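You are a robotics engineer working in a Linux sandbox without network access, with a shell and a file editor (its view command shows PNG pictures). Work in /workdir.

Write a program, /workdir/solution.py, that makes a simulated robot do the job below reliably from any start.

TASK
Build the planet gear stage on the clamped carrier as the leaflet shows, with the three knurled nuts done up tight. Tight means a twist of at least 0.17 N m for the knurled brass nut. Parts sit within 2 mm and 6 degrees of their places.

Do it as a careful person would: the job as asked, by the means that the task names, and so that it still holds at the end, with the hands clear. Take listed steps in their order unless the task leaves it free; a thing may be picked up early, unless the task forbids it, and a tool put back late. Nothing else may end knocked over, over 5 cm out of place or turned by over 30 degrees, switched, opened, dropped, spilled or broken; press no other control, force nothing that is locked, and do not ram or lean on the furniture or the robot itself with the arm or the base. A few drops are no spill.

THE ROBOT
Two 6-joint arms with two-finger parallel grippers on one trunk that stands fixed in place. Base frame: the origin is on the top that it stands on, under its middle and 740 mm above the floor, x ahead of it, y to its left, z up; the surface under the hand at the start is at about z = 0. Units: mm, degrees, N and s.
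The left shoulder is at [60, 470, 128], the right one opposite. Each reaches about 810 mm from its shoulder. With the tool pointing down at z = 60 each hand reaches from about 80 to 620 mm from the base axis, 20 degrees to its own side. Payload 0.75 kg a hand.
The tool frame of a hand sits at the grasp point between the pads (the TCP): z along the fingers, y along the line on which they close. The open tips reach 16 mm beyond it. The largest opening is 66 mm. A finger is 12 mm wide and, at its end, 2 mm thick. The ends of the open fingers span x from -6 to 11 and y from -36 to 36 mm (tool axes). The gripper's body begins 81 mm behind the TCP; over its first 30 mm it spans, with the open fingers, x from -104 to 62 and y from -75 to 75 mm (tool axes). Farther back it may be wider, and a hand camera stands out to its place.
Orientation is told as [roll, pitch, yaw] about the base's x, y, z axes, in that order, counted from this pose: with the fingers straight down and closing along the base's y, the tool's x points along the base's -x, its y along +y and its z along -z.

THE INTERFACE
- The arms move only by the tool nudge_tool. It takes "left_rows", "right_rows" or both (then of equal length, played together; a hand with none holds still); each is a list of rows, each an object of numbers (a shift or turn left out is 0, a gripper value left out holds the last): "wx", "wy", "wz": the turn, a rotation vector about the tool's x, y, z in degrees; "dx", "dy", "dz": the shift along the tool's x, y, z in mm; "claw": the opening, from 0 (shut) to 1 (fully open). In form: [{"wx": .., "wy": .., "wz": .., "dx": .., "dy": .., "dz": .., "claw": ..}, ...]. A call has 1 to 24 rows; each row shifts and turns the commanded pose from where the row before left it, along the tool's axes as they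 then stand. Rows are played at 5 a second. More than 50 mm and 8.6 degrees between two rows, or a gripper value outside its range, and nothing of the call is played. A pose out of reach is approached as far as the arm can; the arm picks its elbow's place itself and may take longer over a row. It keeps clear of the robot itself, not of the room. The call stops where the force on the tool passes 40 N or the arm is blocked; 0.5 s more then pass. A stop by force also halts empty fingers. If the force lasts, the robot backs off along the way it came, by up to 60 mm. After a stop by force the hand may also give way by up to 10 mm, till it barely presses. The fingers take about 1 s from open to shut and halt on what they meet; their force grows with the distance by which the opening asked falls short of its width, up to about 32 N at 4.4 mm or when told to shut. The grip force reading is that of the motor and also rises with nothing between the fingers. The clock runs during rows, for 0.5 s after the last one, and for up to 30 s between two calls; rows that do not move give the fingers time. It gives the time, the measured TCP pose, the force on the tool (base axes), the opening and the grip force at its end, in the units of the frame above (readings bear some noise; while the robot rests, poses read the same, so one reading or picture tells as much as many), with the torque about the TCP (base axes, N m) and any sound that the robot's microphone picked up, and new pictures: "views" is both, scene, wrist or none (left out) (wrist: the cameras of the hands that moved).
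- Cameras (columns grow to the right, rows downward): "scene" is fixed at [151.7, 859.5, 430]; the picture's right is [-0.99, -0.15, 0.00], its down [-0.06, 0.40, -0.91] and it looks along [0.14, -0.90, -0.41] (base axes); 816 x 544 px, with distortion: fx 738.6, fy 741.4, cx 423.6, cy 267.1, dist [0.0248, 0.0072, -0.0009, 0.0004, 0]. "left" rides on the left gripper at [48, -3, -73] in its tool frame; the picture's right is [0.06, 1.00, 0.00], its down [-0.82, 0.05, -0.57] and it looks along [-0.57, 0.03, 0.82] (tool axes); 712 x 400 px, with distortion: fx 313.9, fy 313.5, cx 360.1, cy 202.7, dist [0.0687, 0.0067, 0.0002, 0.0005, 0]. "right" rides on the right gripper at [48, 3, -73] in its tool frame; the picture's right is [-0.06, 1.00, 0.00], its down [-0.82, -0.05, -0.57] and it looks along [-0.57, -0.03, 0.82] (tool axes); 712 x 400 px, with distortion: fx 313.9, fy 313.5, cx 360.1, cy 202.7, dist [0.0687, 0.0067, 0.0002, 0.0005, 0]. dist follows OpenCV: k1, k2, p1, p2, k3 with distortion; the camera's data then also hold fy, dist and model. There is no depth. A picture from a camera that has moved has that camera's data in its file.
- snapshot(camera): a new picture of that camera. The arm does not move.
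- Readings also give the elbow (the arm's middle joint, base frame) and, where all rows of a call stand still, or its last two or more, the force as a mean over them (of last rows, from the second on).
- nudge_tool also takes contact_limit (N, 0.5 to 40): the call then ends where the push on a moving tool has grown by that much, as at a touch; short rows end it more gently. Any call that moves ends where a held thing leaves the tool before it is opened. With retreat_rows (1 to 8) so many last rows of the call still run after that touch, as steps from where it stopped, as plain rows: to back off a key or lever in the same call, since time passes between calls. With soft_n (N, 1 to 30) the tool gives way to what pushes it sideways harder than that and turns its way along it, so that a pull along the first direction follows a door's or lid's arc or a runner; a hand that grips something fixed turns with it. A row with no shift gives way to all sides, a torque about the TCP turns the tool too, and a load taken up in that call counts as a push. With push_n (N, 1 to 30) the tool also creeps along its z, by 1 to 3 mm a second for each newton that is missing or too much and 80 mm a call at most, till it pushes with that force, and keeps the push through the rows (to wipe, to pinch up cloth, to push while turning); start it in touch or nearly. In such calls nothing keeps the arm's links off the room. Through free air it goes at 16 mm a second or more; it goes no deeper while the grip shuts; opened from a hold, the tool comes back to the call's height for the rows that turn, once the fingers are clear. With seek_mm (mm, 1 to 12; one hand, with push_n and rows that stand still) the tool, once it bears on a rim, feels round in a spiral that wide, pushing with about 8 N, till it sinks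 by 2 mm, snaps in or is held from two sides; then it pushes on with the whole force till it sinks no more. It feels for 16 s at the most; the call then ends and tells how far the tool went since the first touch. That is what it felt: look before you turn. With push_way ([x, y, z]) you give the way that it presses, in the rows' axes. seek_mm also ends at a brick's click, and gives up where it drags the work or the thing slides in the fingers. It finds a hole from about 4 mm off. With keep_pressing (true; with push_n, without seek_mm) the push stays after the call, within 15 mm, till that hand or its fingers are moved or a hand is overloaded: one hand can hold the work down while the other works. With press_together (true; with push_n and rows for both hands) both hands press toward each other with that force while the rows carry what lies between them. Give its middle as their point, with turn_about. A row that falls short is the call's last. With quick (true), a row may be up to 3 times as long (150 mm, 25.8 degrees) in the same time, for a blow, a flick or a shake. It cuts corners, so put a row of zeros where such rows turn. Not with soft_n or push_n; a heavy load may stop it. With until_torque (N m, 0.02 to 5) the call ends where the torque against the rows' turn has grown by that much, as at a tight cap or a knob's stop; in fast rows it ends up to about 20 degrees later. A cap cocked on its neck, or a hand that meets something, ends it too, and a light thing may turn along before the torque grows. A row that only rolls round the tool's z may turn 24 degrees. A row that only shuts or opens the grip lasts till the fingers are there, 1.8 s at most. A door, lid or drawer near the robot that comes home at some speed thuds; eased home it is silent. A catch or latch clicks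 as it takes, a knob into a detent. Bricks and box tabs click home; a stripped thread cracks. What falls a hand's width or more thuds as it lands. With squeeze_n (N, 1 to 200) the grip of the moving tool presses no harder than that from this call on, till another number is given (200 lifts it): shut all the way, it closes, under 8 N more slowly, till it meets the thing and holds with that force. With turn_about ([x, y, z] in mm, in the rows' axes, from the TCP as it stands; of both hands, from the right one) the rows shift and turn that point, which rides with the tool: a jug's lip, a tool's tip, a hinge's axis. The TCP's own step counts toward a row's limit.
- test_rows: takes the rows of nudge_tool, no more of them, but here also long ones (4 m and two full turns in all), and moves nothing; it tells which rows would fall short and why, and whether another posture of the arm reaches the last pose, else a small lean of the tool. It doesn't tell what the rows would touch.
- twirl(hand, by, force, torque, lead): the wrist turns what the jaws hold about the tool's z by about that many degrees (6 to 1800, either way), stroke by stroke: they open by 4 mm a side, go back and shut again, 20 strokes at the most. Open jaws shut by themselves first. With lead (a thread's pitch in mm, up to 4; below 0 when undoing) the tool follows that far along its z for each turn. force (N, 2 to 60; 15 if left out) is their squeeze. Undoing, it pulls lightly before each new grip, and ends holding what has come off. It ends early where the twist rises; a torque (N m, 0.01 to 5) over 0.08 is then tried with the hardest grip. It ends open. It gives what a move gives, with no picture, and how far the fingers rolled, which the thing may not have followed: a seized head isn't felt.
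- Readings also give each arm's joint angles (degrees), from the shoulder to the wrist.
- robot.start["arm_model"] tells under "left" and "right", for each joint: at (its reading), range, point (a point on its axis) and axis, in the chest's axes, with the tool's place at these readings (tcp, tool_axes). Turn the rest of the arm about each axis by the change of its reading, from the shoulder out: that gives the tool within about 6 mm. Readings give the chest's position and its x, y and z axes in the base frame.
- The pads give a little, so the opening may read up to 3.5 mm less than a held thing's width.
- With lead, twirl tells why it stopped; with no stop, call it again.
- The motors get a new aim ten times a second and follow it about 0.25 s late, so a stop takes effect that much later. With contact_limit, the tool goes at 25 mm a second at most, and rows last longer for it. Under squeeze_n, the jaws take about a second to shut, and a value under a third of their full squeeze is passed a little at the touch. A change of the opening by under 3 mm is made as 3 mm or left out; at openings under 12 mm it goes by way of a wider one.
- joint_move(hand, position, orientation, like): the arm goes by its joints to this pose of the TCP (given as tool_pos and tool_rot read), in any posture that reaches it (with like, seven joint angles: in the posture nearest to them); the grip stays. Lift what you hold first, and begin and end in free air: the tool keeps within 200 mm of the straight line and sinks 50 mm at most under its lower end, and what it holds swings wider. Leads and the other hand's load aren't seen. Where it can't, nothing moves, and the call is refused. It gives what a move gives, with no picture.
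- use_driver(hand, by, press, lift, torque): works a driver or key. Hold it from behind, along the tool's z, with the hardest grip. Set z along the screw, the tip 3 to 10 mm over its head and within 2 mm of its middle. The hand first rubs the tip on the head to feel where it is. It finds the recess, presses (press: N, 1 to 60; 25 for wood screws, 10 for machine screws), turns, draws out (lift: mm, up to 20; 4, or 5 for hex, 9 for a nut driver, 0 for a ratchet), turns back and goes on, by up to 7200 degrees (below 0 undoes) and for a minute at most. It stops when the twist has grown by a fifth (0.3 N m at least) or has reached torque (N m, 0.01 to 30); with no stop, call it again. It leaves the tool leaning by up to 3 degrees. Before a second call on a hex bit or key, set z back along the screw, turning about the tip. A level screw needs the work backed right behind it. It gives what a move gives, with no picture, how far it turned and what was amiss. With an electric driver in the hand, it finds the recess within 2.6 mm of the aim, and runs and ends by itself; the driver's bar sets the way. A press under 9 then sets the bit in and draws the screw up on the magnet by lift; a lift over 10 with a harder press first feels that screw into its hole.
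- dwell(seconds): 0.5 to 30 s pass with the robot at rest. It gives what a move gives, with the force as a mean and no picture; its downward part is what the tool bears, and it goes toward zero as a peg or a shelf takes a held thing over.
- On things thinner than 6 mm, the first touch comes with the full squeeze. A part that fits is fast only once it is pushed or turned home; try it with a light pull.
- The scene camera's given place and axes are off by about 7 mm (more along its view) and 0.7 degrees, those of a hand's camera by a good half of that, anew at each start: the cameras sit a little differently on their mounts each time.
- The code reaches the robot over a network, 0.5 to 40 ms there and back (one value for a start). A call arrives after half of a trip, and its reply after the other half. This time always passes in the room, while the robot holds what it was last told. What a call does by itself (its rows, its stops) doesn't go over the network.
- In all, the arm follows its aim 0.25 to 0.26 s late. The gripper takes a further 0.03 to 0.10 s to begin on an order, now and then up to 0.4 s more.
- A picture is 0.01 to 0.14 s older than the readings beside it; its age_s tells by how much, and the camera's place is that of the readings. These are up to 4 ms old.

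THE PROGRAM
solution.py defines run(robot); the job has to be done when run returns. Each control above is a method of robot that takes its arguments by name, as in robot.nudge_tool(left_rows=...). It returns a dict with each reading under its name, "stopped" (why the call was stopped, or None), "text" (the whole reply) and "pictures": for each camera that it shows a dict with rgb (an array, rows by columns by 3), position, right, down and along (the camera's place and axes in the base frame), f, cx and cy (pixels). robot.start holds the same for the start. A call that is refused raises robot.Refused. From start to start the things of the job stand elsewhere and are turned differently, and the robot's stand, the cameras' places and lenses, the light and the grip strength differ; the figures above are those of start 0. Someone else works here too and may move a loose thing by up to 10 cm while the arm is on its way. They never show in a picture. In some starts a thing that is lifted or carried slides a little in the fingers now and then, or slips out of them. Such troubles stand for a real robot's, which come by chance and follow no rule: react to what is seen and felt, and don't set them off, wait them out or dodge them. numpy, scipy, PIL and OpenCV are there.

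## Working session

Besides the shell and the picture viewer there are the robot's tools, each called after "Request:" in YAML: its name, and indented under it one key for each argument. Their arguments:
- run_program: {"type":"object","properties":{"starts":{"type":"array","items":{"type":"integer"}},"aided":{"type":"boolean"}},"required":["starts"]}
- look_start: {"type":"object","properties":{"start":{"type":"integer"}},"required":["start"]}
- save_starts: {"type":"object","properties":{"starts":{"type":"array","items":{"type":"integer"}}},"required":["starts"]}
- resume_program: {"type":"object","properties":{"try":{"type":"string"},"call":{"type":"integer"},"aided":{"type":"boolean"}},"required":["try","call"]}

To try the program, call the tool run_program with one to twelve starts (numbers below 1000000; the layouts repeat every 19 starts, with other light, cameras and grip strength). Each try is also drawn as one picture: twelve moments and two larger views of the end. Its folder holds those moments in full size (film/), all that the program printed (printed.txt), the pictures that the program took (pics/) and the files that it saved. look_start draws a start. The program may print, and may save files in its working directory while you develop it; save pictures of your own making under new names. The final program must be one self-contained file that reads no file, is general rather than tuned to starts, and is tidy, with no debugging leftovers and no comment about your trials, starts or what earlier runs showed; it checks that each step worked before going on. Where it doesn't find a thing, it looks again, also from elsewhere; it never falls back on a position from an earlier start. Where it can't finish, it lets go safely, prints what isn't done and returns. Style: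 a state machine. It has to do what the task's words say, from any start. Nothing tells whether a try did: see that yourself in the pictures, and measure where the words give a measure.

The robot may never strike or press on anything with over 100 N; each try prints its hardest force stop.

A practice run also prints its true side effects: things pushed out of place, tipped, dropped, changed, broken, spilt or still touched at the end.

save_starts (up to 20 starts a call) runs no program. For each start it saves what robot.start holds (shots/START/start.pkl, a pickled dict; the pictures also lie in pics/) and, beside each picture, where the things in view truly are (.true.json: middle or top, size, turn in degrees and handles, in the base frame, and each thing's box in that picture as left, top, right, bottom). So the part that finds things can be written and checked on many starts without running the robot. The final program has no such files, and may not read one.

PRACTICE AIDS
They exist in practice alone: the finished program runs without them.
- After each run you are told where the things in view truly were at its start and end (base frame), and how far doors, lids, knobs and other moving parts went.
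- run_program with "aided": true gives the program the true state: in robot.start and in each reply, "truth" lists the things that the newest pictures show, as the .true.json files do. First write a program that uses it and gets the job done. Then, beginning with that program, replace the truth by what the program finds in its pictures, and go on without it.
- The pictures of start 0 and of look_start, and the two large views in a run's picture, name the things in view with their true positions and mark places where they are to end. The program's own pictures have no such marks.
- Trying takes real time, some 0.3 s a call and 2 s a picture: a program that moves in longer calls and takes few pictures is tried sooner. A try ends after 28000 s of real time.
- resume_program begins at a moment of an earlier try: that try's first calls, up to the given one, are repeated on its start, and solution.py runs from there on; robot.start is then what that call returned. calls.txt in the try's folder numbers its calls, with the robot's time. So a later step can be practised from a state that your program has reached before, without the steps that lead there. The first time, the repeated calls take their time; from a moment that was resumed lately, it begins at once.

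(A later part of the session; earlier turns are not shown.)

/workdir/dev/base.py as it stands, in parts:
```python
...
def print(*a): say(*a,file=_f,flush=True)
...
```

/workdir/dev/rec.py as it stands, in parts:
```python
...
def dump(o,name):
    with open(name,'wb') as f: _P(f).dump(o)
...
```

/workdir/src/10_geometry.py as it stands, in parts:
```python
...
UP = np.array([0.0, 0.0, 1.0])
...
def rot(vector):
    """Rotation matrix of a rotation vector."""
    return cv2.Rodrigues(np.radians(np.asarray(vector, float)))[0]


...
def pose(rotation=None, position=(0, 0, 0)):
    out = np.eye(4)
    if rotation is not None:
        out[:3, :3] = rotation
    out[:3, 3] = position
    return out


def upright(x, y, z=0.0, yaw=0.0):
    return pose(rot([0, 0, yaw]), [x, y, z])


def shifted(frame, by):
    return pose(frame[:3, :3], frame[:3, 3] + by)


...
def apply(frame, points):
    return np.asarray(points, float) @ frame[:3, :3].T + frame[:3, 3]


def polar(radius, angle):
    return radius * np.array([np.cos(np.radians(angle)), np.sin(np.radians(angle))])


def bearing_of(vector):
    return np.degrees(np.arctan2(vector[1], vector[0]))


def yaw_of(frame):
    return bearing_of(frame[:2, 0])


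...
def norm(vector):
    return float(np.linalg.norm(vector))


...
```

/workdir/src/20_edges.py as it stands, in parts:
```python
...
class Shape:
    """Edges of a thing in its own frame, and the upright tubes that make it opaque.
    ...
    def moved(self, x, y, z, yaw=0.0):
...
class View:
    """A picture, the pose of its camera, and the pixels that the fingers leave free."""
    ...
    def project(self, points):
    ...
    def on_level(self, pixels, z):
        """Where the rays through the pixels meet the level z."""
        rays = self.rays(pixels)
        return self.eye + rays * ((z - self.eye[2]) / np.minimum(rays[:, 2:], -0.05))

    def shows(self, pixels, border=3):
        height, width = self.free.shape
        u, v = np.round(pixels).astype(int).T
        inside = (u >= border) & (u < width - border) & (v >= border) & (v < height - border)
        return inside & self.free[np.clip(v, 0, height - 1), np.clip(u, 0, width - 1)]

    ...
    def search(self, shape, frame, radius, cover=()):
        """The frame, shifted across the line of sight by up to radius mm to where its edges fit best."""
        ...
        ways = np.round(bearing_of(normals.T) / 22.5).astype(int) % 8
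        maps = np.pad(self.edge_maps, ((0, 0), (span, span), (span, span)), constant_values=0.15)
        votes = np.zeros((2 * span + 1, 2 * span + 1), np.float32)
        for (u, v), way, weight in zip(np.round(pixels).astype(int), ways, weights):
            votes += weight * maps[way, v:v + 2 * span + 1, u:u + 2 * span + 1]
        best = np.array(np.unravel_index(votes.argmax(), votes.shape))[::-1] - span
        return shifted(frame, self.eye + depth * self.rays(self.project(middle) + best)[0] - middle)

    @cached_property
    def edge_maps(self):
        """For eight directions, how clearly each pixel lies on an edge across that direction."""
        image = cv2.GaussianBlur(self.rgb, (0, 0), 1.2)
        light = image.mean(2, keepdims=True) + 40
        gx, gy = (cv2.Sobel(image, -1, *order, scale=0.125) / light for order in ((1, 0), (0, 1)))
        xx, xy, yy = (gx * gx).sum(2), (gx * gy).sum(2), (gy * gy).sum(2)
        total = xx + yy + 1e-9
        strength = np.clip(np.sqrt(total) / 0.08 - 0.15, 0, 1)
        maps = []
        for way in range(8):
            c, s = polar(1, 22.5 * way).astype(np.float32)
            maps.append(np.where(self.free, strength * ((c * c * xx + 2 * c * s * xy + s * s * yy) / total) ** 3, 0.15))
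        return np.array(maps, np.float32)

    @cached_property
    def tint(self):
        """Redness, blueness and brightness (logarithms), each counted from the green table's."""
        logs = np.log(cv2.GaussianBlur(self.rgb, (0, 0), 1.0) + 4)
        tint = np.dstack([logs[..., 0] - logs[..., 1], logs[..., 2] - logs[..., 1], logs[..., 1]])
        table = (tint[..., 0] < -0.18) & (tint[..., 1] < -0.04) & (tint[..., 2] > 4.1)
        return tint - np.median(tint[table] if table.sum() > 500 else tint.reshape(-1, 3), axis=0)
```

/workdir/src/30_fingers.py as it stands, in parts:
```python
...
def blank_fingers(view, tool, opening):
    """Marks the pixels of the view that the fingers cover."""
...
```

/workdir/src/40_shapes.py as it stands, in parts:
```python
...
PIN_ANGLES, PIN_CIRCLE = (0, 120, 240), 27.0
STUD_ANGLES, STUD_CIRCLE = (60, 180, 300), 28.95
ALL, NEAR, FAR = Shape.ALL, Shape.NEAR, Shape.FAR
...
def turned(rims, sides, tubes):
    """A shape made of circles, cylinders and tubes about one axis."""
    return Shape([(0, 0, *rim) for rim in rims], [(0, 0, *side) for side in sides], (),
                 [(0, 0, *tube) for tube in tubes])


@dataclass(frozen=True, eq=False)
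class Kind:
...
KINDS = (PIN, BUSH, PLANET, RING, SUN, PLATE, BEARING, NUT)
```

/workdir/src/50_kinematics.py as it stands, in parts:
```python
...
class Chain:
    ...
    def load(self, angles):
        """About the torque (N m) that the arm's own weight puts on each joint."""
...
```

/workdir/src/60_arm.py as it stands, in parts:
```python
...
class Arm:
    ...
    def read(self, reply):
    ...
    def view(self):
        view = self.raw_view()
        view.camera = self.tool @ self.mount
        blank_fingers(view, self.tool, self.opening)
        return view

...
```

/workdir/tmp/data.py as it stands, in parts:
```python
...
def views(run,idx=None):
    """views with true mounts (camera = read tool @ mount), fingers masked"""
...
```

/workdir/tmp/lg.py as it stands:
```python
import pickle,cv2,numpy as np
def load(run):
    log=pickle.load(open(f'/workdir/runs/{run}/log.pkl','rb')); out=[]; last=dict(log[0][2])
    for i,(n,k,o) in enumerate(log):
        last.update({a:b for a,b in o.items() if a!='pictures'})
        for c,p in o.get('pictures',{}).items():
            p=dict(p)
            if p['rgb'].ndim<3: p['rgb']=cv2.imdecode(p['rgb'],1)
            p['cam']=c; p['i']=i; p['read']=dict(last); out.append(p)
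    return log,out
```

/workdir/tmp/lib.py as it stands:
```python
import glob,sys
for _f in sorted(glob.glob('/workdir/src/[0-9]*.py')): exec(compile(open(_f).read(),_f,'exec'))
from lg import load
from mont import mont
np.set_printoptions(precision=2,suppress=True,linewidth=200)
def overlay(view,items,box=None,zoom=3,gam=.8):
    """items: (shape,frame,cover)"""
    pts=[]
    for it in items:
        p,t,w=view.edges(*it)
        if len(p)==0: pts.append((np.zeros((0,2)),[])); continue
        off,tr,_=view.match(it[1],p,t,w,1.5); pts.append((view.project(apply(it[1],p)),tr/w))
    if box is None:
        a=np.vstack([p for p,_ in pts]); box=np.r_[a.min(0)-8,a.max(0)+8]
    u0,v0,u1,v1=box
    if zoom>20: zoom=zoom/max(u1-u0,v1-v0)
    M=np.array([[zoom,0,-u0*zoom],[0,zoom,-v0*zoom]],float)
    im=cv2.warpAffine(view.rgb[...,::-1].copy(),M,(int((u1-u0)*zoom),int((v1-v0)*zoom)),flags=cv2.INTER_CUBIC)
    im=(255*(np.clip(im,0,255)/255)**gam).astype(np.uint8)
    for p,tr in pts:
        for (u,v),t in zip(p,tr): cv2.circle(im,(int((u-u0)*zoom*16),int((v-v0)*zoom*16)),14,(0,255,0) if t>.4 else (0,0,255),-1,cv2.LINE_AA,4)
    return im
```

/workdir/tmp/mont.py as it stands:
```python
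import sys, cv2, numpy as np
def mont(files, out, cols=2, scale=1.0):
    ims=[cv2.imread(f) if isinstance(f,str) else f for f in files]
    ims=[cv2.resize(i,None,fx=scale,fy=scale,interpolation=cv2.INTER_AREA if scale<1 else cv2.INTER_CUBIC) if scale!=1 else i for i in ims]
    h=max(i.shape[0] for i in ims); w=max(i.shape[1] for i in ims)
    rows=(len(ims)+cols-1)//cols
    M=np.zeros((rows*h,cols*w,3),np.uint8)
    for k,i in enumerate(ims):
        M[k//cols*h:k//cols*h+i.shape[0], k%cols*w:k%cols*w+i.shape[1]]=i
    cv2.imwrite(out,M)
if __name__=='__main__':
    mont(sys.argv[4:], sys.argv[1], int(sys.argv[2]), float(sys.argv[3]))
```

Request:
run_program:
  starts: [98,100,102,106,108,110,112,113]
  aided: true

```text
start 98: the program ran to its end; ended at 90 s after 30 calls; force stops 0; side effects: none; picture: runs/013_start98/film.png
truly, at the start (base frame, mm): planet pin middle [367.0, 71.0, 20.0], turned -46.0 degrees; flanged bronze bush middle [147.0, 100.0, 10.0], turned -127.0 degrees; planet gear middle [515.0, -103.0, 8.0], turned -63.0 degrees; planet pin middle [455.0, -56.0, 20.0], turned 33.0 degrees; flanged bronze bush middle [526.0, -8.0, 10.0], turned -39.0 degrees; planet gear middle [279.0, -3.0, 8.0], turned -88.0 degrees; planet pin middle [433.0, 235.0, 20.0], turned 1.0 degrees; flanged bronze bush middle [92.0, 138.0, 10.0], turned 148.0 degrees; planet gear middle [222.0, 27.0, 8.0], turned 112.0 degrees; toothed ring gear middle [90.0, -236.0, 9.0], turned -39.0 degrees; sun gear shaft middle [460.0, -226.0, 27.0], turned -82.0 degrees; carrier top plate middle [232.0, -557.0, 9.0], turned 34.0 degrees; sun shaft bearing middle [355.0, -280.0, 4.0], turned 140.0 degrees; knurled brass nut middle [231.0, -235.0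, 11.0], turned 115.0 degrees; knurled brass nut middle [357.0, -497.0, 11.0], turned -180.0 degrees; knurled brass nut middle [425.0, -278.0, 11.0], turned 48.0 degrees
truly, at the end (base frame, mm): planet pin middle [367.0, 71.0, 20.0], turned -46.0 degrees; flanged bronze bush middle [147.0, 100.0, 10.0], turned -127.0 degrees; planet gear middle [515.0, -103.0, 8.0], turned -63.0 degrees; planet pin middle [455.0, -56.0, 20.0], turned 33.0 degrees; flanged bronze bush middle [526.0, -8.0, 10.0], turned -39.0 degrees; planet gear middle [279.0, -3.0, 8.0], turned -88.0 degrees; planet pin middle [433.0, 235.0, 20.0], turned 1.0 degrees; flanged bronze bush middle [92.0, 138.0, 10.0], turned 148.0 degrees; planet gear middle [222.0, 27.0, 8.0], turned 112.0 degrees; toothed ring gear middle [90.0, -236.0, 9.0], turned -39.0 degrees; sun gear shaft middle [460.0, -226.0, 27.0], turned -82.0 degrees; carrier top plate middle [232.0, -557.0, 9.0], turned 34.0 degrees; sun shaft bearing middle [355.0, -280.0, 4.0], turned 140.0 degrees; knurled brass nut middle [231.0, -235.0, 11.0], turned 115.0 degrees; knurled brass nut middle [357.0, -497.0, 11.0], turned -180.0 degrees; knurled brass nut middle [425.0, -278.0, 11.0], turned 48.0 degrees
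135.849511384964

start 100: the program ran to its end; ended at 87 s after 31 calls; force stops 0; side effects: none; picture: runs/013_start100/film.png
truly, at the start (base frame, mm): planet pin middle [288.0, 432.0, 20.0], turned -39.0 degrees; flanged bronze bush middle [370.0, -165.0, 10.0], turned 118.0 degrees; planet gear middle [202.0, 161.0, 8.0], turned -102.0 degrees; planet pin middle [414.0, 156.0, 20.0], turned 6.0 degrees; flanged bronze bush middle [428.0, -22.0, 10.0], turned 137.0 degrees; planet gear middle [410.0, 65.0, 8.0], turned 88.0 degrees; planet pin middle [283.0, 288.0, 20.0], turned 25.0 degrees; flanged bronze bush middle [103.0, 196.0, 10.0], turned 138.0 degrees; planet gear middle [207.0, 305.0, 8.0], turned -48.0 degrees; toothed ring gear middle [279.0, -161.0, 9.0], turned -10.0 degrees; sun gear shaft middle [439.0, -298.0, 27.0], turned -4.0 degrees; carrier top plate middle [290.0, -323.0, 9.0], turned 11.0 degrees; sun shaft bearing middle [126.0, -311.0, 4.0], turned 83.0 degrees; knurled brass nut middle [120.0, -197.0, 11.0], turned 113.0 degrees; knurled brass nut middle [141.0, -129.0, 11.0], turned 62.0 degrees; knurled brass nut middle [72.0, -311.0, 11.0], turned -126.0 degrees
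truly, at the end (base frame, mm): planet pin middle [288.0, 432.0, 20.0], turned -39.0 degrees; flanged bronze bush middle [370.0, -165.0, 10.0], turned 118.0 degrees; planet gear middle [202.0, 161.0, 8.0], turned -102.0 degrees; planet pin middle [414.0, 156.0, 20.0], turned 6.0 degrees; flanged bronze bush middle [428.0, -22.0, 10.0], turned 137.0 degrees; planet gear middle [410.0, 65.0, 8.0], turned 88.0 degrees; planet pin middle [283.0, 288.0, 20.0], turned 25.0 degrees; flanged bronze bush middle [103.0, 196.0, 10.0], turned 138.0 degrees; planet gear middle [207.0, 305.0, 8.0], turned -48.0 degrees; toothed ring gear middle [279.0, -161.0, 9.0], turned -10.0 degrees; sun gear shaft middle [439.0, -298.0, 27.0], turned -4.0 degrees; carrier top plate middle [290.0, -323.0, 9.0], turned 11.0 degrees; sun shaft bearing middle [126.0, -311.0, 4.0], turned 83.0 degrees; knurled brass nut middle [120.0, -197.0, 11.0], turned 113.0 degrees; knurled brass nut middle [141.0, -129.0, 11.0], turned 62.0 degrees; knurled brass nut middle [72.0, -311.0, 11.0], turned -126.0 degrees
128.29168510437012

start 102: the program ran to its end; ended at 89 s after 31 calls; force stops 0; side effects: none; picture: runs/013_start102/film.png
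truly, at the start (base frame, mm): planet pin middle [522.0, -23.0, 20.0], turned -151.0 degrees; flanged bronze bush middle [250.0, 322.0, 10.0], turned 126.0 degrees; planet gear middle [156.0, 162.0, 8.0], turned 44.0 degrees; planet pin middle [351.0, 335.0, 20.0], turned 167.0 degrees; flanged bronze bush middle [173.0, 240.0, 10.0], turned -28.0 degrees; planet gear middle [498.0, 214.0, 8.0], turned -169.0 degrees; planet pin middle [615.0, 358.0, 20.0], turned -91.0 degrees; flanged bronze bush middle [553.0, 313.0, 10.0], turned -8.0 degrees; planet gear middle [233.0, 173.0, 8.0], turned 47.0 degrees; toothed ring gear middle [130.0, -127.0, 9.0], turned 39.0 degrees; sun gear shaft middle [375.0, -201.0, 27.0], turned -12.0 degrees; carrier top plate middle [284.0, -184.0, 9.0], turned 156.0 degrees; sun shaft bearing middle [440.0, -308.0, 4.0], turned 55.0 degrees; knurled brass nut middle [421.0, -368.0, 11.0], turned -62.0 degrees; knurled brass nut middle [448.0, -20.0, 11.0], turned -51.0 degrees; knurled brass nut middle [171.0, -276.0, 11.0], turned -23.0 degrees
truly, at the end (base frame, mm): planet pin middle [522.0, -23.0, 20.0], turned -151.0 degrees; flanged bronze bush middle [250.0, 322.0, 10.0], turned 126.0 degrees; planet gear middle [156.0, 162.0, 8.0], turned 44.0 degrees; planet pin middle [351.0, 335.0, 20.0], turned 167.0 degrees; flanged bronze bush middle [173.0, 240.0, 10.0], turned -28.0 degrees; planet gear middle [498.0, 214.0, 8.0], turned -169.0 degrees; planet pin middle [615.0, 358.0, 20.0], turned -91.0 degrees; flanged bronze bush middle [553.0, 313.0, 10.0], turned -8.0 degrees; planet gear middle [233.0, 173.0, 8.0], turned 47.0 degrees; toothed ring gear middle [130.0, -127.0, 9.0], turned 39.0 degrees; sun gear shaft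 middle [375.0, -201.0, 27.0], turned -12.0 degrees; carrier top plate middle [284.0, -184.0, 9.0], turned 156.0 degrees; sun shaft bearing middle [440.0, -308.0, 4.0], turned 55.0 degrees; knurled brass nut middle [421.0, -368.0, 11.0], turned -62.0 degrees; knurled brass nut middle [448.0, -20.0, 11.0], turned -51.0 degrees; knurled brass nut middle [171.0, -276.0, 11.0], turned -23.0 degrees
146.07337045669556

start 106: the program ran to its end; ended at 95 s after 32 calls; force stops 0; side effects: none; picture: runs/013_start106/film.png
truly, at the start (base frame, mm): planet pin middle [276.0, 85.0, 20.0], turned 130.0 degrees; flanged bronze bush middle [496.0, 145.0, 10.0], turned -34.0 degrees; planet gear middle [360.0, 457.0, 8.0], turned 30.0 degrees; planet pin middle [529.0, 187.0, 20.0], turned -111.0 degrees; flanged bronze bush middle [564.0, 210.0, 10.0], turned 169.0 degrees; planet gear middle [400.0, 199.0, 8.0], turned -122.0 degrees; planet pin middle [359.0, 377.0, 20.0], turned -139.0 degrees; flanged bronze bush middle [565.0, 37.0, 10.0], turned 87.0 degrees; planet gear middle [518.0, 378.0, 8.0], turned -38.0 degrees; sun gear shaft middle [481.0, -318.0, 27.0], turned 141.0 degrees; carrier top plate middle [376.0, -144.0, 9.0], turned -170.0 degrees; sun shaft bearing middle [247.0, -23.0, 4.0], turned -160.0 degrees; knurled brass nut middle [547.0, -75.0, 11.0], turned 12.0 degrees; knurled brass nut middle [434.0, -233.0, 11.0], turned 36.0 degrees; leaflet middle [702.0, 81.0, 133.0], turned -89.0 degrees
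truly, at the end (base frame, mm): planet pin middle [276.0, 85.0, 20.0], turned 130.0 degrees; flanged bronze bush middle [496.0, 145.0, 10.0], turned -34.0 degrees; planet gear middle [360.0, 457.0, 8.0], turned 30.0 degrees; planet pin middle [529.0, 187.0, 20.0], turned -111.0 degrees; flanged bronze bush middle [564.0, 210.0, 10.0], turned 169.0 degrees; planet gear middle [400.0, 199.0, 8.0], turned -122.0 degrees; planet pin middle [359.0, 377.0, 20.0], turned -139.0 degrees; flanged bronze bush middle [565.0, 37.0, 10.0], turned 87.0 degrees; planet gear middle [518.0, 378.0, 8.0], turned -38.0 degrees; toothed ring gear middle [194.0, -319.0, 9.0], turned -125.0 degrees; sun gear shaft middle [481.0, -318.0, 27.0], turned 141.0 degrees; carrier top plate middle [376.0, -144.0, 9.0], turned -170.0 degrees; sun shaft bearing middle [247.0, -23.0, 4.0], turned -160.0 degrees; knurled brass nut middle [547.0, -75.0, 11.0], turned 12.0 degrees; knurled brass nut middle [434.0, -233.0, 11.0], turned 36.0 degrees; knurled brass nut middle [154.0, -11.0, 11.0], turned -49.0 degrees
139.38564920425415

start 108: the program ran to its end; ended at 94 s after 33 calls; force stops 0; side effects: none; picture: runs/013_start108/film.png
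truly, at the start (base frame, mm): planet pin middle [480.0, 300.0, 20.0], turned 66.0 degrees; flanged bronze bush middle [317.0, -179.0, 10.0], turned -39.0 degrees; planet gear middle [474.0, 39.0, 8.0], turned 153.0 degrees; planet pin middle [469.0, 145.0, 20.0], turned 141.0 degrees; flanged bronze bush middle [308.0, 278.0, 10.0], turned -79.0 degrees; planet gear middle [269.0, 231.0, 8.0], turned 7.0 degrees; planet pin middle [329.0, 428.0, 20.0], turned -32.0 degrees; flanged bronze bush middle [451.0, -29.0, 10.0], turned 37.0 degrees; planet gear middle [232.0, 291.0, 8.0], turned 65.0 degrees; toothed ring gear middle [434.0, -427.0, 9.0], turned 131.0 degrees; sun gear shaft middle [249.0, -273.0, 27.0], turned -144.0 degrees; carrier top plate middle [236.0, -424.0, 9.0], turned 179.0 degrees; sun shaft bearing middle [394.0, -162.0, 4.0], turned 81.0 degrees; knurled brass nut middle [79.0, -220.0, 11.0], turned 95.0 degrees; knurled brass nut middle [504.0, -192.0, 11.0], turned 74.0 degrees; knurled brass nut middle [240.0, -212.0, 11.0], turned 52.0 degrees
truly, at the end (base frame, mm): planet pin middle [480.0, 300.0, 20.0], turned 66.0 degrees; flanged bronze bush middle [317.0, -179.0, 10.0], turned -39.0 degrees; planet gear middle [474.0, 39.0, 8.0], turned 153.0 degrees; planet pin middle [469.0, 145.0, 20.0], turned 141.0 degrees; flanged bronze bush middle [308.0, 278.0, 10.0], turned -79.0 degrees; planet gear middle [269.0, 231.0, 8.0], turned 7.0 degrees; planet pin middle [329.0, 428.0, 20.0], turned -32.0 degrees; flanged bronze bush middle [451.0, -29.0, 10.0], turned 37.0 degrees; planet gear middle [232.0, 291.0, 8.0], turned 65.0 degrees; toothed ring gear middle [434.0, -427.0, 9.0], turned 131.0 degrees; sun gear shaft middle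 [249.0, -273.0, 27.0], turned -144.0 degrees; carrier top plate middle [236.0, -424.0, 9.0], turned 179.0 degrees; sun shaft bearing middle [394.0, -162.0, 4.0], turned 81.0 degrees; knurled brass nut middle [504.0, -192.0, 11.0], turned 74.0 degrees; knurled brass nut middle [240.0, -212.0, 11.0], turned 52.0 degrees; masking tape middle [655.0, -495.0, 13.0], turned -80.0 degrees
150.16597723960876

start 110: the program ran to its end; ended at 90 s after 32 calls; force stops 0; side effects: none; picture: runs/013_start110/film.png
truly, at the start (base frame, mm): planet pin middle [397.0, 77.0, 20.0], turned -34.0 degrees; flanged bronze bush middle [272.0, 212.0, 10.0], turned 99.0 degrees; planet gear middle [401.0, 17.0, 8.0], turned 9.0 degrees; flanged bronze bush middle [461.0, 215.0, 10.0], turned -151.0 degrees; planet gear middle [159.0, -5.0, 8.0], turned 145.0 degrees; planet pin middle [65.0, 274.0, 20.0], turned -126.0 degrees; flanged bronze bush middle [181.0, 114.0, 10.0], turned -136.0 degrees; planet gear middle [404.0, 369.0, 8.0], turned 36.0 degrees; toothed ring gear middle [81.0, -176.0, 9.0], turned -72.0 degrees; sun gear shaft middle [256.0, -132.0, 27.0], turned 8.0 degrees; carrier top plate middle [404.0, -132.0, 9.0], turned -128.0 degrees; sun shaft bearing middle [529.0, -263.0, 4.0], turned -180.0 degrees; knurled brass nut middle [62.0, -333.0, 11.0], turned -45.0 degrees; knurled brass nut middle [423.0, -319.0, 11.0], turned 151.0 degrees; knurled brass nut middle [302.0, -246.0, 11.0], turned 8.0 degrees; leaflet middle [608.0, 119.0, 133.0], turned -89.0 degrees
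truly, at the end (base frame, mm): planet pin middle [397.0, 77.0, 20.0], turned -34.0 degrees; flanged bronze bush middle [272.0, 212.0, 10.0], turned 99.0 degrees; planet gear middle [401.0, 17.0, 8.0], turned 9.0 degrees; planet pin middle [233.0, 395.0, 20.0], turned 89.0 degrees; flanged bronze bush middle [461.0, 215.0, 10.0], turned -151.0 degrees; planet gear middle [159.0, -5.0, 8.0], turned 145.0 degrees; planet pin middle [65.0, 274.0, 20.0], turned -126.0 degrees; flanged bronze bush middle [181.0, 114.0, 10.0], turned -136.0 degrees; planet gear middle [404.0, 369.0, 8.0], turned 36.0 degrees; toothed ring gear middle [81.0, -176.0, 9.0], turned -72.0 degrees; sun gear shaft middle [256.0, -132.0, 27.0], turned 8.0 degrees; carrier top plate middle [404.0, -132.0, 9.0], turned -128.0 degrees; sun shaft bearing middle [529.0, -263.0, 4.0], turned -180.0 degrees; knurled brass nut middle [62.0, -333.0, 11.0], turned -45.0 degrees; knurled brass nut middle [423.0, -319.0, 11.0], turned 151.0 degrees; knurled brass nut middle [302.0, -246.0, 11.0], turned 8.0 degrees
138.77481150627136

start 112: the program ran to its end; ended at 86 s after 31 calls; force stops 0; side effects: none; picture: runs/013_start112/film.png
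truly, at the start (base frame, mm): planet pin middle [177.0, 109.0, 20.0], turned 127.0 degrees; flanged bronze bush middle [308.0, 192.0, 10.0], turned -103.0 degrees; planet gear middle [210.0, 454.0, 8.0], turned 118.0 degrees; planet pin middle [379.0, -15.0, 20.0], turned -123.0 degrees; flanged bronze bush middle [255.0, 306.0, 10.0], turned -177.0 degrees; planet gear middle [83.0, 124.0, 8.0], turned 15.0 degrees; planet pin middle [141.0, 191.0, 20.0], turned -144.0 degrees; flanged bronze bush middle [237.0, 350.0, 10.0], turned 53.0 degrees; planet gear middle [420.0, 120.0, 8.0], turned 147.0 degrees; toothed ring gear middle [137.0, -111.0, 9.0], turned 101.0 degrees; sun gear shaft middle [168.0, -232.0, 27.0], turned 86.0 degrees; carrier top plate middle [407.0, -85.0, 9.0], turned -92.0 degrees; sun shaft bearing middle [467.0, -209.0, 4.0], turned 63.0 degrees; knurled brass nut middle [246.0, -283.0, 11.0], turned -176.0 degrees; knurled brass nut middle [397.0, -299.0, 11.0], turned -81.0 degrees; knurled brass nut middle [360.0, -155.0, 11.0], turned -151.0 degrees
truly, at the end (base frame, mm): planet pin middle [177.0, 109.0, 20.0], turned 127.0 degrees; flanged bronze bush middle [308.0, 192.0, 10.0], turned -103.0 degrees; planet gear middle [210.0, 454.0, 8.0], turned 118.0 degrees; planet pin middle [379.0, -15.0, 20.0], turned -123.0 degrees; flanged bronze bush middle [255.0, 306.0, 10.0], turned -177.0 degrees; planet gear middle [83.0, 124.0, 8.0], turned 15.0 degrees; planet pin middle [141.0, 191.0, 20.0], turned -144.0 degrees; flanged bronze bush middle [237.0, 350.0, 10.0], turned 53.0 degrees; planet gear middle [420.0, 120.0, 8.0], turned 147.0 degrees; toothed ring gear middle [137.0, -111.0, 9.0], turned 101.0 degrees; sun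 gear shaft middle [168.0, -232.0, 27.0], turned 86.0 degrees; carrier top plate middle [407.0, -85.0, 9.0], turned -92.0 degrees; sun shaft bearing middle [467.0, -209.0, 4.0], turned 63.0 degrees; knurled brass nut middle [246.0, -283.0, 11.0], turned -176.0 degrees; knurled brass nut middle [360.0, -155.0, 11.0], turned -151.0 degrees; masking tape middle [605.0, -445.0, 13.0], turned -80.0 degrees
138.6355059146881

start 113: the program ran to its end; ended at 89 s after 32 calls; force stops 0; side effects: none; picture: runs/013_start113/film.png
truly, at the start (base frame, mm): planet pin middle [141.0, 1.0, 20.0], turned 37.0 degrees; flanged bronze bush middle [272.0, 222.0, 10.0], turned 30.0 degrees; planet gear middle [168.0, -44.0, 8.0], turned -21.0 degrees; planet pin middle [344.0, 333.0, 20.0], turned -18.0 degrees; flanged bronze bush middle [311.0, 135.0, 10.0], turned 78.0 degrees; planet gear middle [404.0, 83.0, 8.0], turned -159.0 degrees; planet pin middle [417.0, -179.0, 20.0], turned -54.0 degrees; flanged bronze bush middle [303.0, 45.0, 10.0], turned -45.0 degrees; planet gear middle [373.0, 147.0, 8.0], turned 177.0 degrees; toothed ring gear middle [195.0, -284.0, 9.0], turned 121.0 degrees; sun gear shaft middle [240.0, -394.0, 27.0], turned 123.0 degrees; carrier top plate middle [350.0, -402.0, 9.0], turned -176.0 degrees; sun shaft bearing middle [491.0, -172.0, 4.0], turned -84.0 degrees; knurled brass nut middle [566.0, -344.0, 11.0], turned -142.0 degrees; knurled brass nut middle [531.0, -466.0, 11.0], turned 111.0 degrees; knurled brass nut middle [667.0, -351.0, 11.0], turned 52.0 degrees
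truly, at the end (base frame, mm): planet pin middle [141.0, 1.0, 20.0], turned 37.0 degrees; flanged bronze bush middle [272.0, 222.0, 10.0], turned 30.0 degrees; planet gear middle [168.0, -44.0, 8.0], turned -21.0 degrees; planet pin middle [344.0, 333.0, 20.0], turned -18.0 degrees; flanged bronze bush middle [311.0, 135.0, 10.0], turned 78.0 degrees; planet gear middle [404.0, 83.0, 8.0], turned -159.0 degrees; planet pin middle [417.0, -179.0, 20.0], turned -54.0 degrees; flanged bronze bush middle [303.0, 45.0, 10.0], turned -45.0 degrees; planet gear middle [373.0, 147.0, 8.0], turned 177.0 degrees; toothed ring gear middle [195.0, -284.0, 9.0], turned 121.0 degrees; sun gear shaft middle [240.0, -394.0, 27.0], turned 123.0 degrees; carrier top plate middle [350.0, -402.0, 9.0], turned -176.0 degrees; sun shaft bearing middle [491.0, -172.0, 4.0], turned -84.0 degrees; knurled brass nut middle [566.0, -344.0, 11.0], turned -142.0 degrees; knurled brass nut middle [531.0, -466.0, 11.0], turned 111.0 degrees; knurled brass nut middle [667.0, -351.0, 11.0], turned 52.0 degrees
147.54601001739502
```

```bash
cd /workdir
for d in runs/013_*; do echo $d $(grep -c . $d/out.txt) $(grep -E 'carrier|Error' $d/out.txt | awk '{print $4}') $(grep -E ' car ' $d/out.txt | awk '{print $5}'); done
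```

```text
runs/013_start100 30 0.78 0.75 0.70 0.68 0.67
runs/013_start102 31 0.60 0.60 0.63 0.78 0.77
runs/013_start106 31 0.75 0.68 0.66 0.75 0.77
runs/013_start108 32 0.71 0.64 0.60 0.84 0.80
runs/013_start110 31 0.72 0.64 0.63 0.82 0.77
runs/013_start112 31 0.81 0.74 0.70 0.81 0.77
runs/013_start113 31 0.72 0.67 0.69 0.81 0.75
runs/013_start98 30 0.55 0.56 0.57 0.80 0.73
```

```bash
cd /workdir/tmp; cat > sv.py <<'E'
from lib import *
import pickle,glob
NAMES={'planet pin':'pin','flanged bronze bush':'bush','planet gear':'planet','toothed ring gear':'ring','sun gear shaft':'sun','carrier top plate':'plate','sun shaft bearing':'bearing','knurled brass nut':'nut'}
RUNS=sorted(glob.glob('/workdir/runs/01[23]_*'))
def views(d):
    D=pickle.load(open(d+'/views.pkl','rb')); T={}
    for e in D:
        for t in e['truth'] or []:
            if t['name'] in NAMES: T[NAMES[t['name']],round(t['centre'][0]/4),round(t['centre'][1]/4)]=t
    T=[(k[0],np.array(t['centre']),t) for k,t in T.items()]
    for e in D:
        v=View({**e['pic'],'rgb':cv2.imdecode(e['png'],1)}); v.camera=e['camera']; blank_fingers(v,e['tool'],e['opening']); v.e=e
        yield v,T
K={k.name:k for k in KINDS}
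E
rm -f a.png; python - <<'E'
from sv import *
rng=np.random.default_rng(1); C={n:[] for n in K}
for d in RUNS:
    for v,T in views(d):
        for n,c,t in T:
            u=v.project(c)
            if v.shows(u+np.array([[0,0],[15,15],[-15,15],[15,-15],[-15,-15]]),10).all() and norm(c-v.eye)<520:
                g=lambda im:cv2.resize(cv2.getRectSubPix(im.astype(np.float32),(56,56),tuple(u)),None,fx=1.6,fy=1.6,interpolation=cv2.INTER_CUBIC)
                t=v.tint; r=np.dstack([t[...,1]*3,t[...,2]*1,t[...,0]*3])*128+100
                C[n].append(np.clip(np.vstack([g(v.rgb[...,::-1]),g(r)]),0,255).astype(np.uint8))
print({n:len(c) for n,c in C.items()})
ims=[]
for n,m in (('pin',32),('bush',8),('nut',8),('sun',6),('planet',5),('bearing',5)):
    ims+=[C[n][i] for i in rng.choice(len(C[n]),m,replace=False)]
mont(ims,'a.png',16)
E
```

```text
{'pin': 134, 'bush': 130, 'planet': 137, 'ring': 24, 'sun': 35, 'plate': 35, 'bearing': 49, 'nut': 118}
```

View /workdir/tmp/a.png

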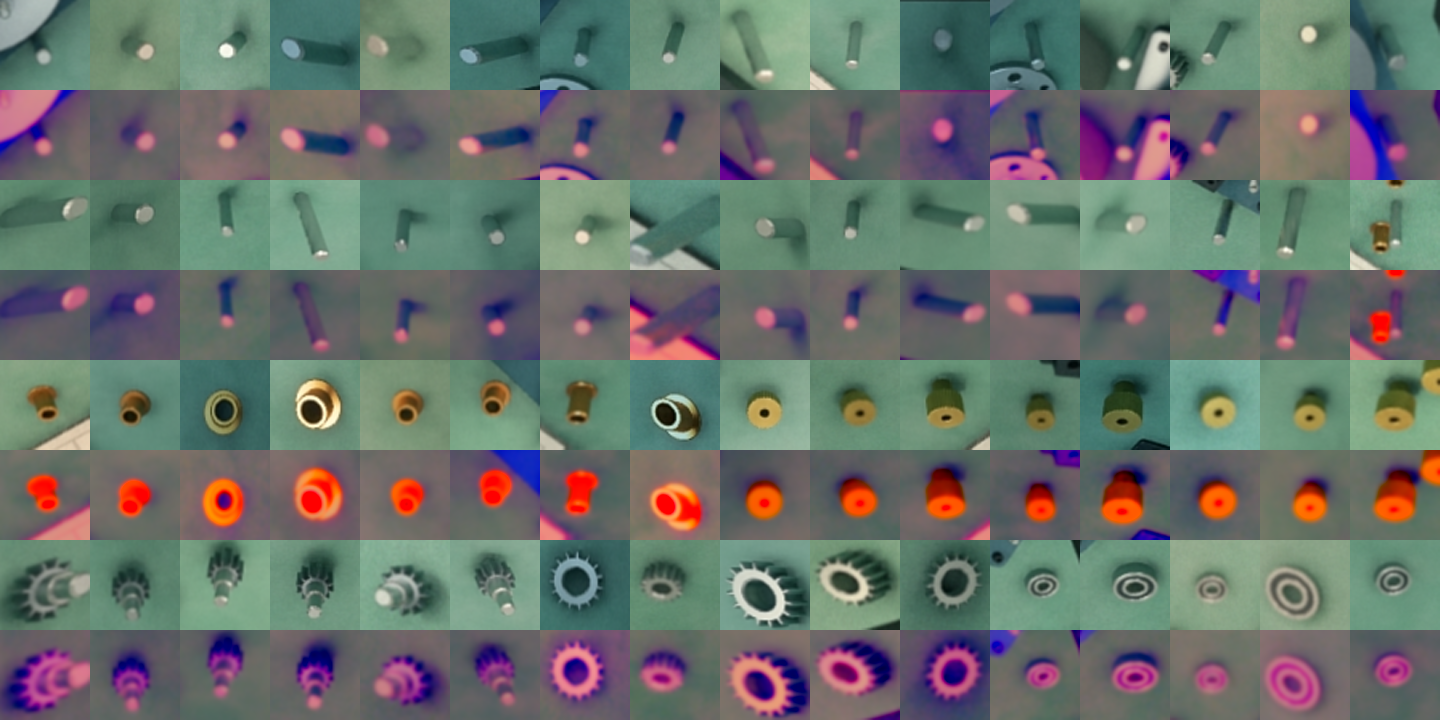

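```bash
cd /workdir; python - <<'E'
p='src/40_shapes.py'; s=open(p).read()
a=s.index("@dataclass(frozen=True, eq=False)")
s=s[:a]+'''STEEL, BRONZE, BRASS = (0.25, 0.08), (0.8, -0.4), (0.45, -0.6)      # redness and blueness beside the table's


@dataclass(frozen=True, eq=False)
class Kind:
    name: str
    colour: tuple
    profile: tuple      # radius, lower and upper end of each cylinder of its body
    bore: float
    shape: Shape        # its edges as seen from above
    width: float        # between the fingers that hold it
    hold: float         # how far below its top the fingertips go
    tilts: tuple = (0,)     # how it can rest on the table
    period: float = 0       # the turn after which it fits again; 0 if any turn will do

    @property
    def height(self):
        return self.profile[-1][2]

    @property
    def radius(self):
        return max(radius for radius, _, _ in self.profile)

    @cached_property
    def outline(self):
        """Its plain edges, good from any side."""
        rims = [(radius, z, ALL, 0.7) for radius, *ends in self.profile for z in ends]
        rims += [(self.bore, z, ALL, 1) for z in (0, self.height) if self.bore]
        return turned(rims, [(radius, z0 + 0.5, z1 - 0.5, 1) for radius, z0, z1 in self.profile if z1 - z0 > 4],
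                      [(self.bore and self.bore + 0.3, radius - 0.2, z0 + 0.2, z1 - 0.2) for radius, z0, z1 in self.profile])

    @cached_property
    def hoops(self):
        """Points round both ends of each cylinder."""
        return np.array([[(*polar(radius, angle), z) for z in ends for angle in range(0, 360, 15)]
                         for radius, *ends in self.profile])

    def rest(self, tilt):
        """Its pose when it rests with its middle over the origin and its top end tilted towards x."""
        frame = pose(rot([0, tilt, 0])) @ pose(None, [0, 0, -self.height / 2])
        return shifted(frame, -UP * apply(frame, self.hoops)[..., 2].min())


PIN = Kind('pin', STEEL, ((5, 0, 39),), 0,
           turned([(3.8, 39, ALL, 1), (4.96, 37.7, NEAR, 1), (4.92, 0.5, NEAR, 0.7)], [(4.92, 2, 37, 0.7)],
                  [(0, 3.5, 0, 38.5), (0, 4.7, 2, 37)]), 10, 14, (0, 90))
BUSH = Kind('bush', BRONZE, ((10.9, 0, 2), (7.45, 2, 19)), 5.2,
            turned([(10.8, 1.6, ALL, 1), (7.42, 1.8, NEAR, 0.5), (6.85, 19, ALL, 0.7), (5.17, 18.9, ALL, 1)],
                   [(7.42, 3, 18, 1)], [(5.5, 7.1, 1, 18.3), (5.5, 10.3, 0, 1.2)]), 15, 10, (0, 101, 180))
PLANET = Kind('planet', STEEL, ((16.2, 0, 16),), 8,
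              turned([(12.58, 16, ALL, 1), (8.37, 16, NEAR, 1), (7.6, 15, FAR, 1), (7.85, 0, FAR, 0.4)], [],
                     [(8.6, 12, 0, 15.7), (8.6, 15, 1, 13)]), 33, 10, (0, 90))
RING = Kind('ring', STEEL, ((53, 0, 18),), 40.5,
            turned([(53, 18, ALL, 1), (52.9, 0, NEAR, 1), (44.8, 18, FAR, 0.3)], [(53, 1, 17, 1)],
                   [(45.5, 52.5, 0, 17.5), (41, 46, 1, 15)]), 12.5, 9)
SUN = Kind('sun', STEEL, ((5, 0, 10), (13, 10, 26.5), (7, 26.5, 38.5), (5, 38.5, 54)), 0,
           turned([(3.75, 54, ALL, 1), (4.96, 52.5, NEAR, 1), (7.0, 38.6, ALL, 1), (9.47, 26.8, ALL, 1),
                   (6.92, 26.8, NEAR, 1)], [(4.96, 40, 52, 0.7), (6.92, 28, 37, 0.7)],
                  [(0, 3.5, 0, 53.5), (0, 4.7, 0, 52), (0, 6.7, 10, 38), (0, 9.2, 10, 26.3), (0, 12, 11, 24)]),
           10, 12, (0, 90))
PLATE = Kind('plate', STEEL, ((37.8, 0, 8), (16.3, 8, 17)), 7.1,
             turned([(37.65, 8, ALL, 1), (37.8, 0, NEAR, 0.4), (16.4, 17, ALL, 0.7), (13.4, 16, ALL, 0.7),
                     (16.15, 8, NEAR, 0.7), (7.13, 9, ALL, 1)], [(16.15, 9, 16, 0.7)],
                    [(14, 15.7, 7, 16.5), (7.6, 37.2, 0, 7.6)])
             + Shape([(*polar(PIN_CIRCLE, angle), 5.4, 8, ALL, 1.5) for angle in PIN_ANGLES]
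                     + [(*polar(STUD_CIRCLE, angle), 3.6, 8, ALL, 1.5) for angle in STUD_ANGLES]), 32.5, 7, period=120)
BEARING = Kind('bearing', STEEL, ((13, 0, 8),), 5.2,
               turned([(12.93, 8, ALL, 1), (10.63, 8, ALL, 1), (7.58, 8, ALL, 1), (5.22, 8, ALL, 1)],
                      [(12.95, 0.5, 7, 0.4)], [(5.5, 12.6, 0, 7.7)]), 26, 5, (0, 90))
NUT = Kind('nut', BRASS, ((6.9, 0, 10.8), (12, 10.8, 22)), 3.4,
           turned([(11.65, 22, ALL, 1), (3.39, 22, ALL, 1.5), (12.0, 10.8, NEAR, 0.7), (6.9, 0, NEAR, 0.7)],
                  [(12.0, 11.5, 21, 0.7), (6.9, 0.5, 10, 0.7)], [(3.6, 11.4, 11, 21.7), (3.6, 6.6, 0, 11)]),
           24, 9, (0, 90, 180))
KINDS = (PIN, BUSH, PLANET, RING, SUN, PLATE, BEARING, NUT)


'''
open(p,'w').write(s)
p='src/20_edges.py'; s=open(p).read()
a=s.index("    @cached_property\n    def tint(self):")
s=s[:a]+'''    @cached_property
    def tint(self):
        """Redness, blueness and brightness (logarithms), each counted from that of the green table nearby."""
        logs = np.log(cv2.GaussianBlur(self.rgb, (0, 0), 1.0) + 4)
        tint = np.dstack([logs[..., 0] - logs[..., 1], logs[..., 2] - logs[..., 1], logs[..., 1]])
        green = (tint[..., 0] < -0.18) & (tint[..., 1] < 0.05) & (tint[..., 2] > 4.0) & self.free
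        tint -= np.median(tint[green] if green.sum() > 500 else tint.reshape(-1, 3), axis=0)
        plain = ((abs(tint) < (0.12, 0.12, 0.7)).all(2) & self.free).astype(np.float32)
        return tint - cv2.blur(tint * plain[..., None], (61, 61)) / (cv2.blur(plain, (61, 61))[..., None] + 0.02)

    @cached_property
    def marked(self):
        """The pixels that have not the table's colour."""
        return (self.tint[..., 0] > 0.12) | (abs(self.tint[..., 1]) > 0.2)

    def silhouette(self, hoops, frame):
        """The pixels that a body covers; hoops lists the points of each of its convex pieces."""
        mask = np.zeros(self.free.shape, np.uint8)
        for pixels in self.project(apply(frame, hoops)):
            cv2.fillConvexPoly(mask, cv2.convexHull(np.round(pixels * 8).astype(np.int32)), 1, shift=3)
        return mask


'''
open(p,'w').write(s)
E
cat > src/45_spotting.py <<'E'
# ---------------------------------------------------------------- spotting loose parts

def grown(mask, pixels):
    disc = cv2.getStructuringElement(cv2.MORPH_ELLIPSE, (2 * pixels + 1, 2 * pixels + 1))
    return cv2.dilate(mask.astype(np.uint8), disc) > 0


@dataclass(eq=False)
class Part:
    """A loose part on the table; heading is where its top end points if it lies, else its turn."""

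    kind: Kind
    tilt: float
    place: np.ndarray
    heading: float = 0.0
    score: float = 0.0

    @property
    def frame(self):
        return upright(*self.place, 0, self.heading) @ self.kind.rest(self.tilt)

    @property
    def shape(self):
        return self.kind.outline if self.tilt else self.kind.shape

    @property
    def lying(self):
        return self.tilt % 180 != 0


def blobs(view):
    """The filled masks of the marked patches that lie wholly in the clear part of the picture."""
    marked = cv2.morphologyEx((view.marked & view.free).astype(np.uint8), cv2.MORPH_CLOSE, np.ones((3, 3)))
    rim = grown(~np.pad(view.free[1:-1, 1:-1], 1), 1)
    for contour in cv2.findContours(marked, cv2.RETR_CCOMP, cv2.CHAIN_APPROX_NONE)[0]:
        if cv2.contourArea(contour, oriented=True) < -8:
            blob = cv2.drawContours(np.zeros_like(marked), [contour], 0, 1, -1) > 0
            if not (blob & rim).any():
                yield blob


def guesses(view, blob, toppled):
    """The parts that could make a patch of this size and colour, roughly placed."""
    pixels = np.argwhere(blob)[:, ::-1]
    middle = pixels.mean(0)
    colour = np.median(view.tint[blob & view.marked][:, :2], axis=0)
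    spots = view.on_level(pixels[::len(pixels) // 300 + 1], 10)[:, :2]
    along = bearing_of(np.linalg.eigh(np.cov(spots.T))[1][:, 1])
    if norm(view.on_level(middle, 0)[0] - view.eye) > 600:
        return
    for kind in KINDS:
        if (kind.colour is STEEL) != (colour[0] - colour[1] < 0.45):
            continue
        for tilt in kind.tilts if toppled else (0,):
            face = kind.rest(tilt) @ [0, 0, kind.height / 2, 1]
            level = kind.height if kind.colour is STEEL and kind is not SUN and not tilt else face[2]
            part = Part(kind, tilt, view.on_level(middle, level + 5 * (kind is SUN))[0, :2])
            if not 0.1 < len(pixels) / max(view.silhouette(kind.hoops, part.frame).sum(), 1) < 1.7:
                continue
            turns = (0,) if not part.lying else range(0, 360 if len(kind.profile) > 1 else 180, 45)
            for turn in turns:
                yield Part(kind, tilt, part.place, (along + turn) * part.lying)


def agreement(view, part, blob):
    """How well the part's silhouette and colour account for a patch."""
    body = view.silhouette(part.kind.hoops, part.frame) > 0
    odd = blob | view.marked | (view.tint[..., 2] < -0.18)
    within = (blob & grown(body, 1)).sum() / blob.sum()
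    filled = (odd & body).sum() / max(body.sum(), 1)
    off_colour = norm(np.median(view.tint[blob & view.marked][:, :2], axis=0) - part.kind.colour)
    return within ** 2 * filled * np.exp(-(off_colour / 0.7) ** 2)


def settle(view, part, leeway):
    """Shifts and turns the part on the table to where its edges fit the picture; gives the fit."""
    middle = pose(None, [0, 0, part.kind.height / 2])
    shape, frame = part.shape.moved(0, 0, -part.kind.height / 2), part.frame @ middle
    spread = [leeway, leeway, 2, 1, 1, 15 if part.lying else 3]
    starts = [view.search(shape, frame, 1.5 * leeway)]
    if part.kind.period:
        frame = view.fit(part.kind.outline.moved(0, 0, -part.kind.height / 2), frame, spread).pose
        starts = [frame @ upright(0, 0, 0, turn) for turn in np.arange(0, part.kind.period, 10)]
    fit = max((view.fit(shape, start, spread, reaches=(3, 2, 2)) for start in starts), key=lambda fit: fit.score)
    part.place = fit.pose[:2, 3]
    part.heading = bearing_of(fit.pose[:2, 2]) if part.lying else yaw_of(fit.pose) * bool(part.kind.period)
    return fit


def spot_parts(view, toppled):
    """The loose parts that the view shows whole; with toppled, also those that don't stand upright."""
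    found = []
    for blob in blobs(view):
        parts = sorted(guesses(view, blob, toppled), key=lambda part: -agreement(view, part, blob))[:6]
        for part in parts:
            part.score = np.sqrt(settle(view, part, 4).score) * agreement(view, part, blob)
        if parts:
            found.append(max(parts, key=lambda part: part.score))
    return found


E
cd tmp; cat > det.py <<'E'
from sv import *
import time,sys
top=int(sys.argv[1]); R=[]; t0=time.time(); nv=0
for d in RUNS[int(sys.argv[2])::int(sys.argv[3])]:
    for i,(v,T) in enumerate(views(d)):
        nv+=1
        for p in spot_parts(v,top):
            n,c,t=min(T,key=lambda t:norm(t[1][:2]-p.place)); e=norm(c[:2]-p.place)
            R.append(dict(run=d[-3:],i=i,kind=p.kind.name,tilt=p.tilt,score=p.score,true=n if e<22 else None,e=e,place=p.place,dist=norm(c-v.eye),c=tuple(c[:2]),px=v.project(p.frame[:3,3])))
    seen={}
    for r in R:
        if r['run']==d[-3:] and r['true']==r['kind'] and not r['tilt']: seen.setdefault((r['true'],r['c']),[]).append(r['score'])
    print(d[-3:],len(T),'missed',[(n,c[:2]) for n,c,t in T if max(seen.get((n,tuple(c[:2])),[0]))<.35])
print((time.time()-t0)/nv); pickle.dump(R,open('det%s.pkl'%sys.argv[2],'wb'))
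E
cat > detrep.py <<'E'
import pickle,numpy as np
np.set_printoptions(precision=2,suppress=True,linewidth=200)
R=pickle.load(open('det0.pkl','rb'))+pickle.load(open('det1.pkl','rb'))
for n in 'pin bush planet ring sun plate bearing nut'.split():
    g=[r for r in R if r['kind']==n==r['true'] and not r['tilt']]; b=sorted([r for r in R if r['kind']==n and (r['true']!=n or r['tilt'])],key=lambda r:-r['score'])
    print(n,len(g),np.percentile([r['score'] for r in g],[5,25,50,90]),'err',np.percentile([r['e'] for r in g],[50,95]),'bad',len(b),[('%.2f'%r['score'],r['tilt'],r['true']) for r in b[:5]])
E
python det.py 0 0 2 & python det.py 0 1 2; wait; python detrep.py
```

```text
t97 16 missed [('ring', array([  78., -265.]))]
102 16 missed [('ring', array([ 130., -127.]))]
108 16 missed [('ring', array([ 434., -427.]))]
112 16 missed [('ring', array([ 137., -111.]))]
t98 16 missed [('ring', array([  90., -236.])), ('plate', array([ 232., -557.]))]
0.5486560567803339
t96 16 missed [('ring', array([  21., -291.]))]
100 16 missed [('ring', array([ 279., -161.]))]
106 16 missed [('ring', array([ 194., -319.]))]
110 16 missed [('ring', array([  81., -176.]))]
113 16 missed [('ring', array([ 195., -284.]))]
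0.6568091878103554
pin 138 [0.41 0.55 0.63 0.72] err [ 4.97 12.09] bad 98 [('0.73', 0, 'sun'), ('0.70', 0, 'sun'), ('0.68', 0, None), ('0.66', 0, None), ('0.66', 0, 'sun')]
bush 143 [0.43 0.52 0.56 0.69] err [ 4.19 11.38] bad 0 []
planet 147 [0.68 0.75 0.78 0.83] err [ 3.98 10.87] bad 60 [('0.57', 0, None), ('0.55', 0, None), ('0.54', 0, 'sun'), ('0.44', 0, None), ('0.44', 0, None)]Traceback (most recent call last):
  File "/workdir/tmp/detrep.py", line 6, in <module>
    print(n,len(g),np.percentile([r['score'] for r in g],[5,25,50,90]),'err',np.percentile([r['e'] for r in g],[50,95]),'bad',len(b),[('%.2f'%r['score'],r['tilt'],r['true']) for r in b[:5]])
                   ~~~~~~~~~~~~~^^^^^^^^^^^^^^^^^^^^^^^^^^^^^^^^^^^^^^
    return _quantile_unchecked(
        a, q, axis, out, overwrite_input, method, keepdims, weights)
    return _ureduce(a,
                    func=_quantile_ureduce_func,
    ...<5 lines>...
                    overwrite_input=overwrite_input,
                    method=method)
    r = func(a, **kwargs)
    result = _quantile(arr,
                       quantiles=q,
    ...<2 lines>...
                       out=out,
                       weights=wgt)
    slices_having_nans = np.isnan(arr[-1, ...])
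                                  ~~~^^^^^^^^^
IndexError: index -1 is out of bounds for axis 0 with size 0
```

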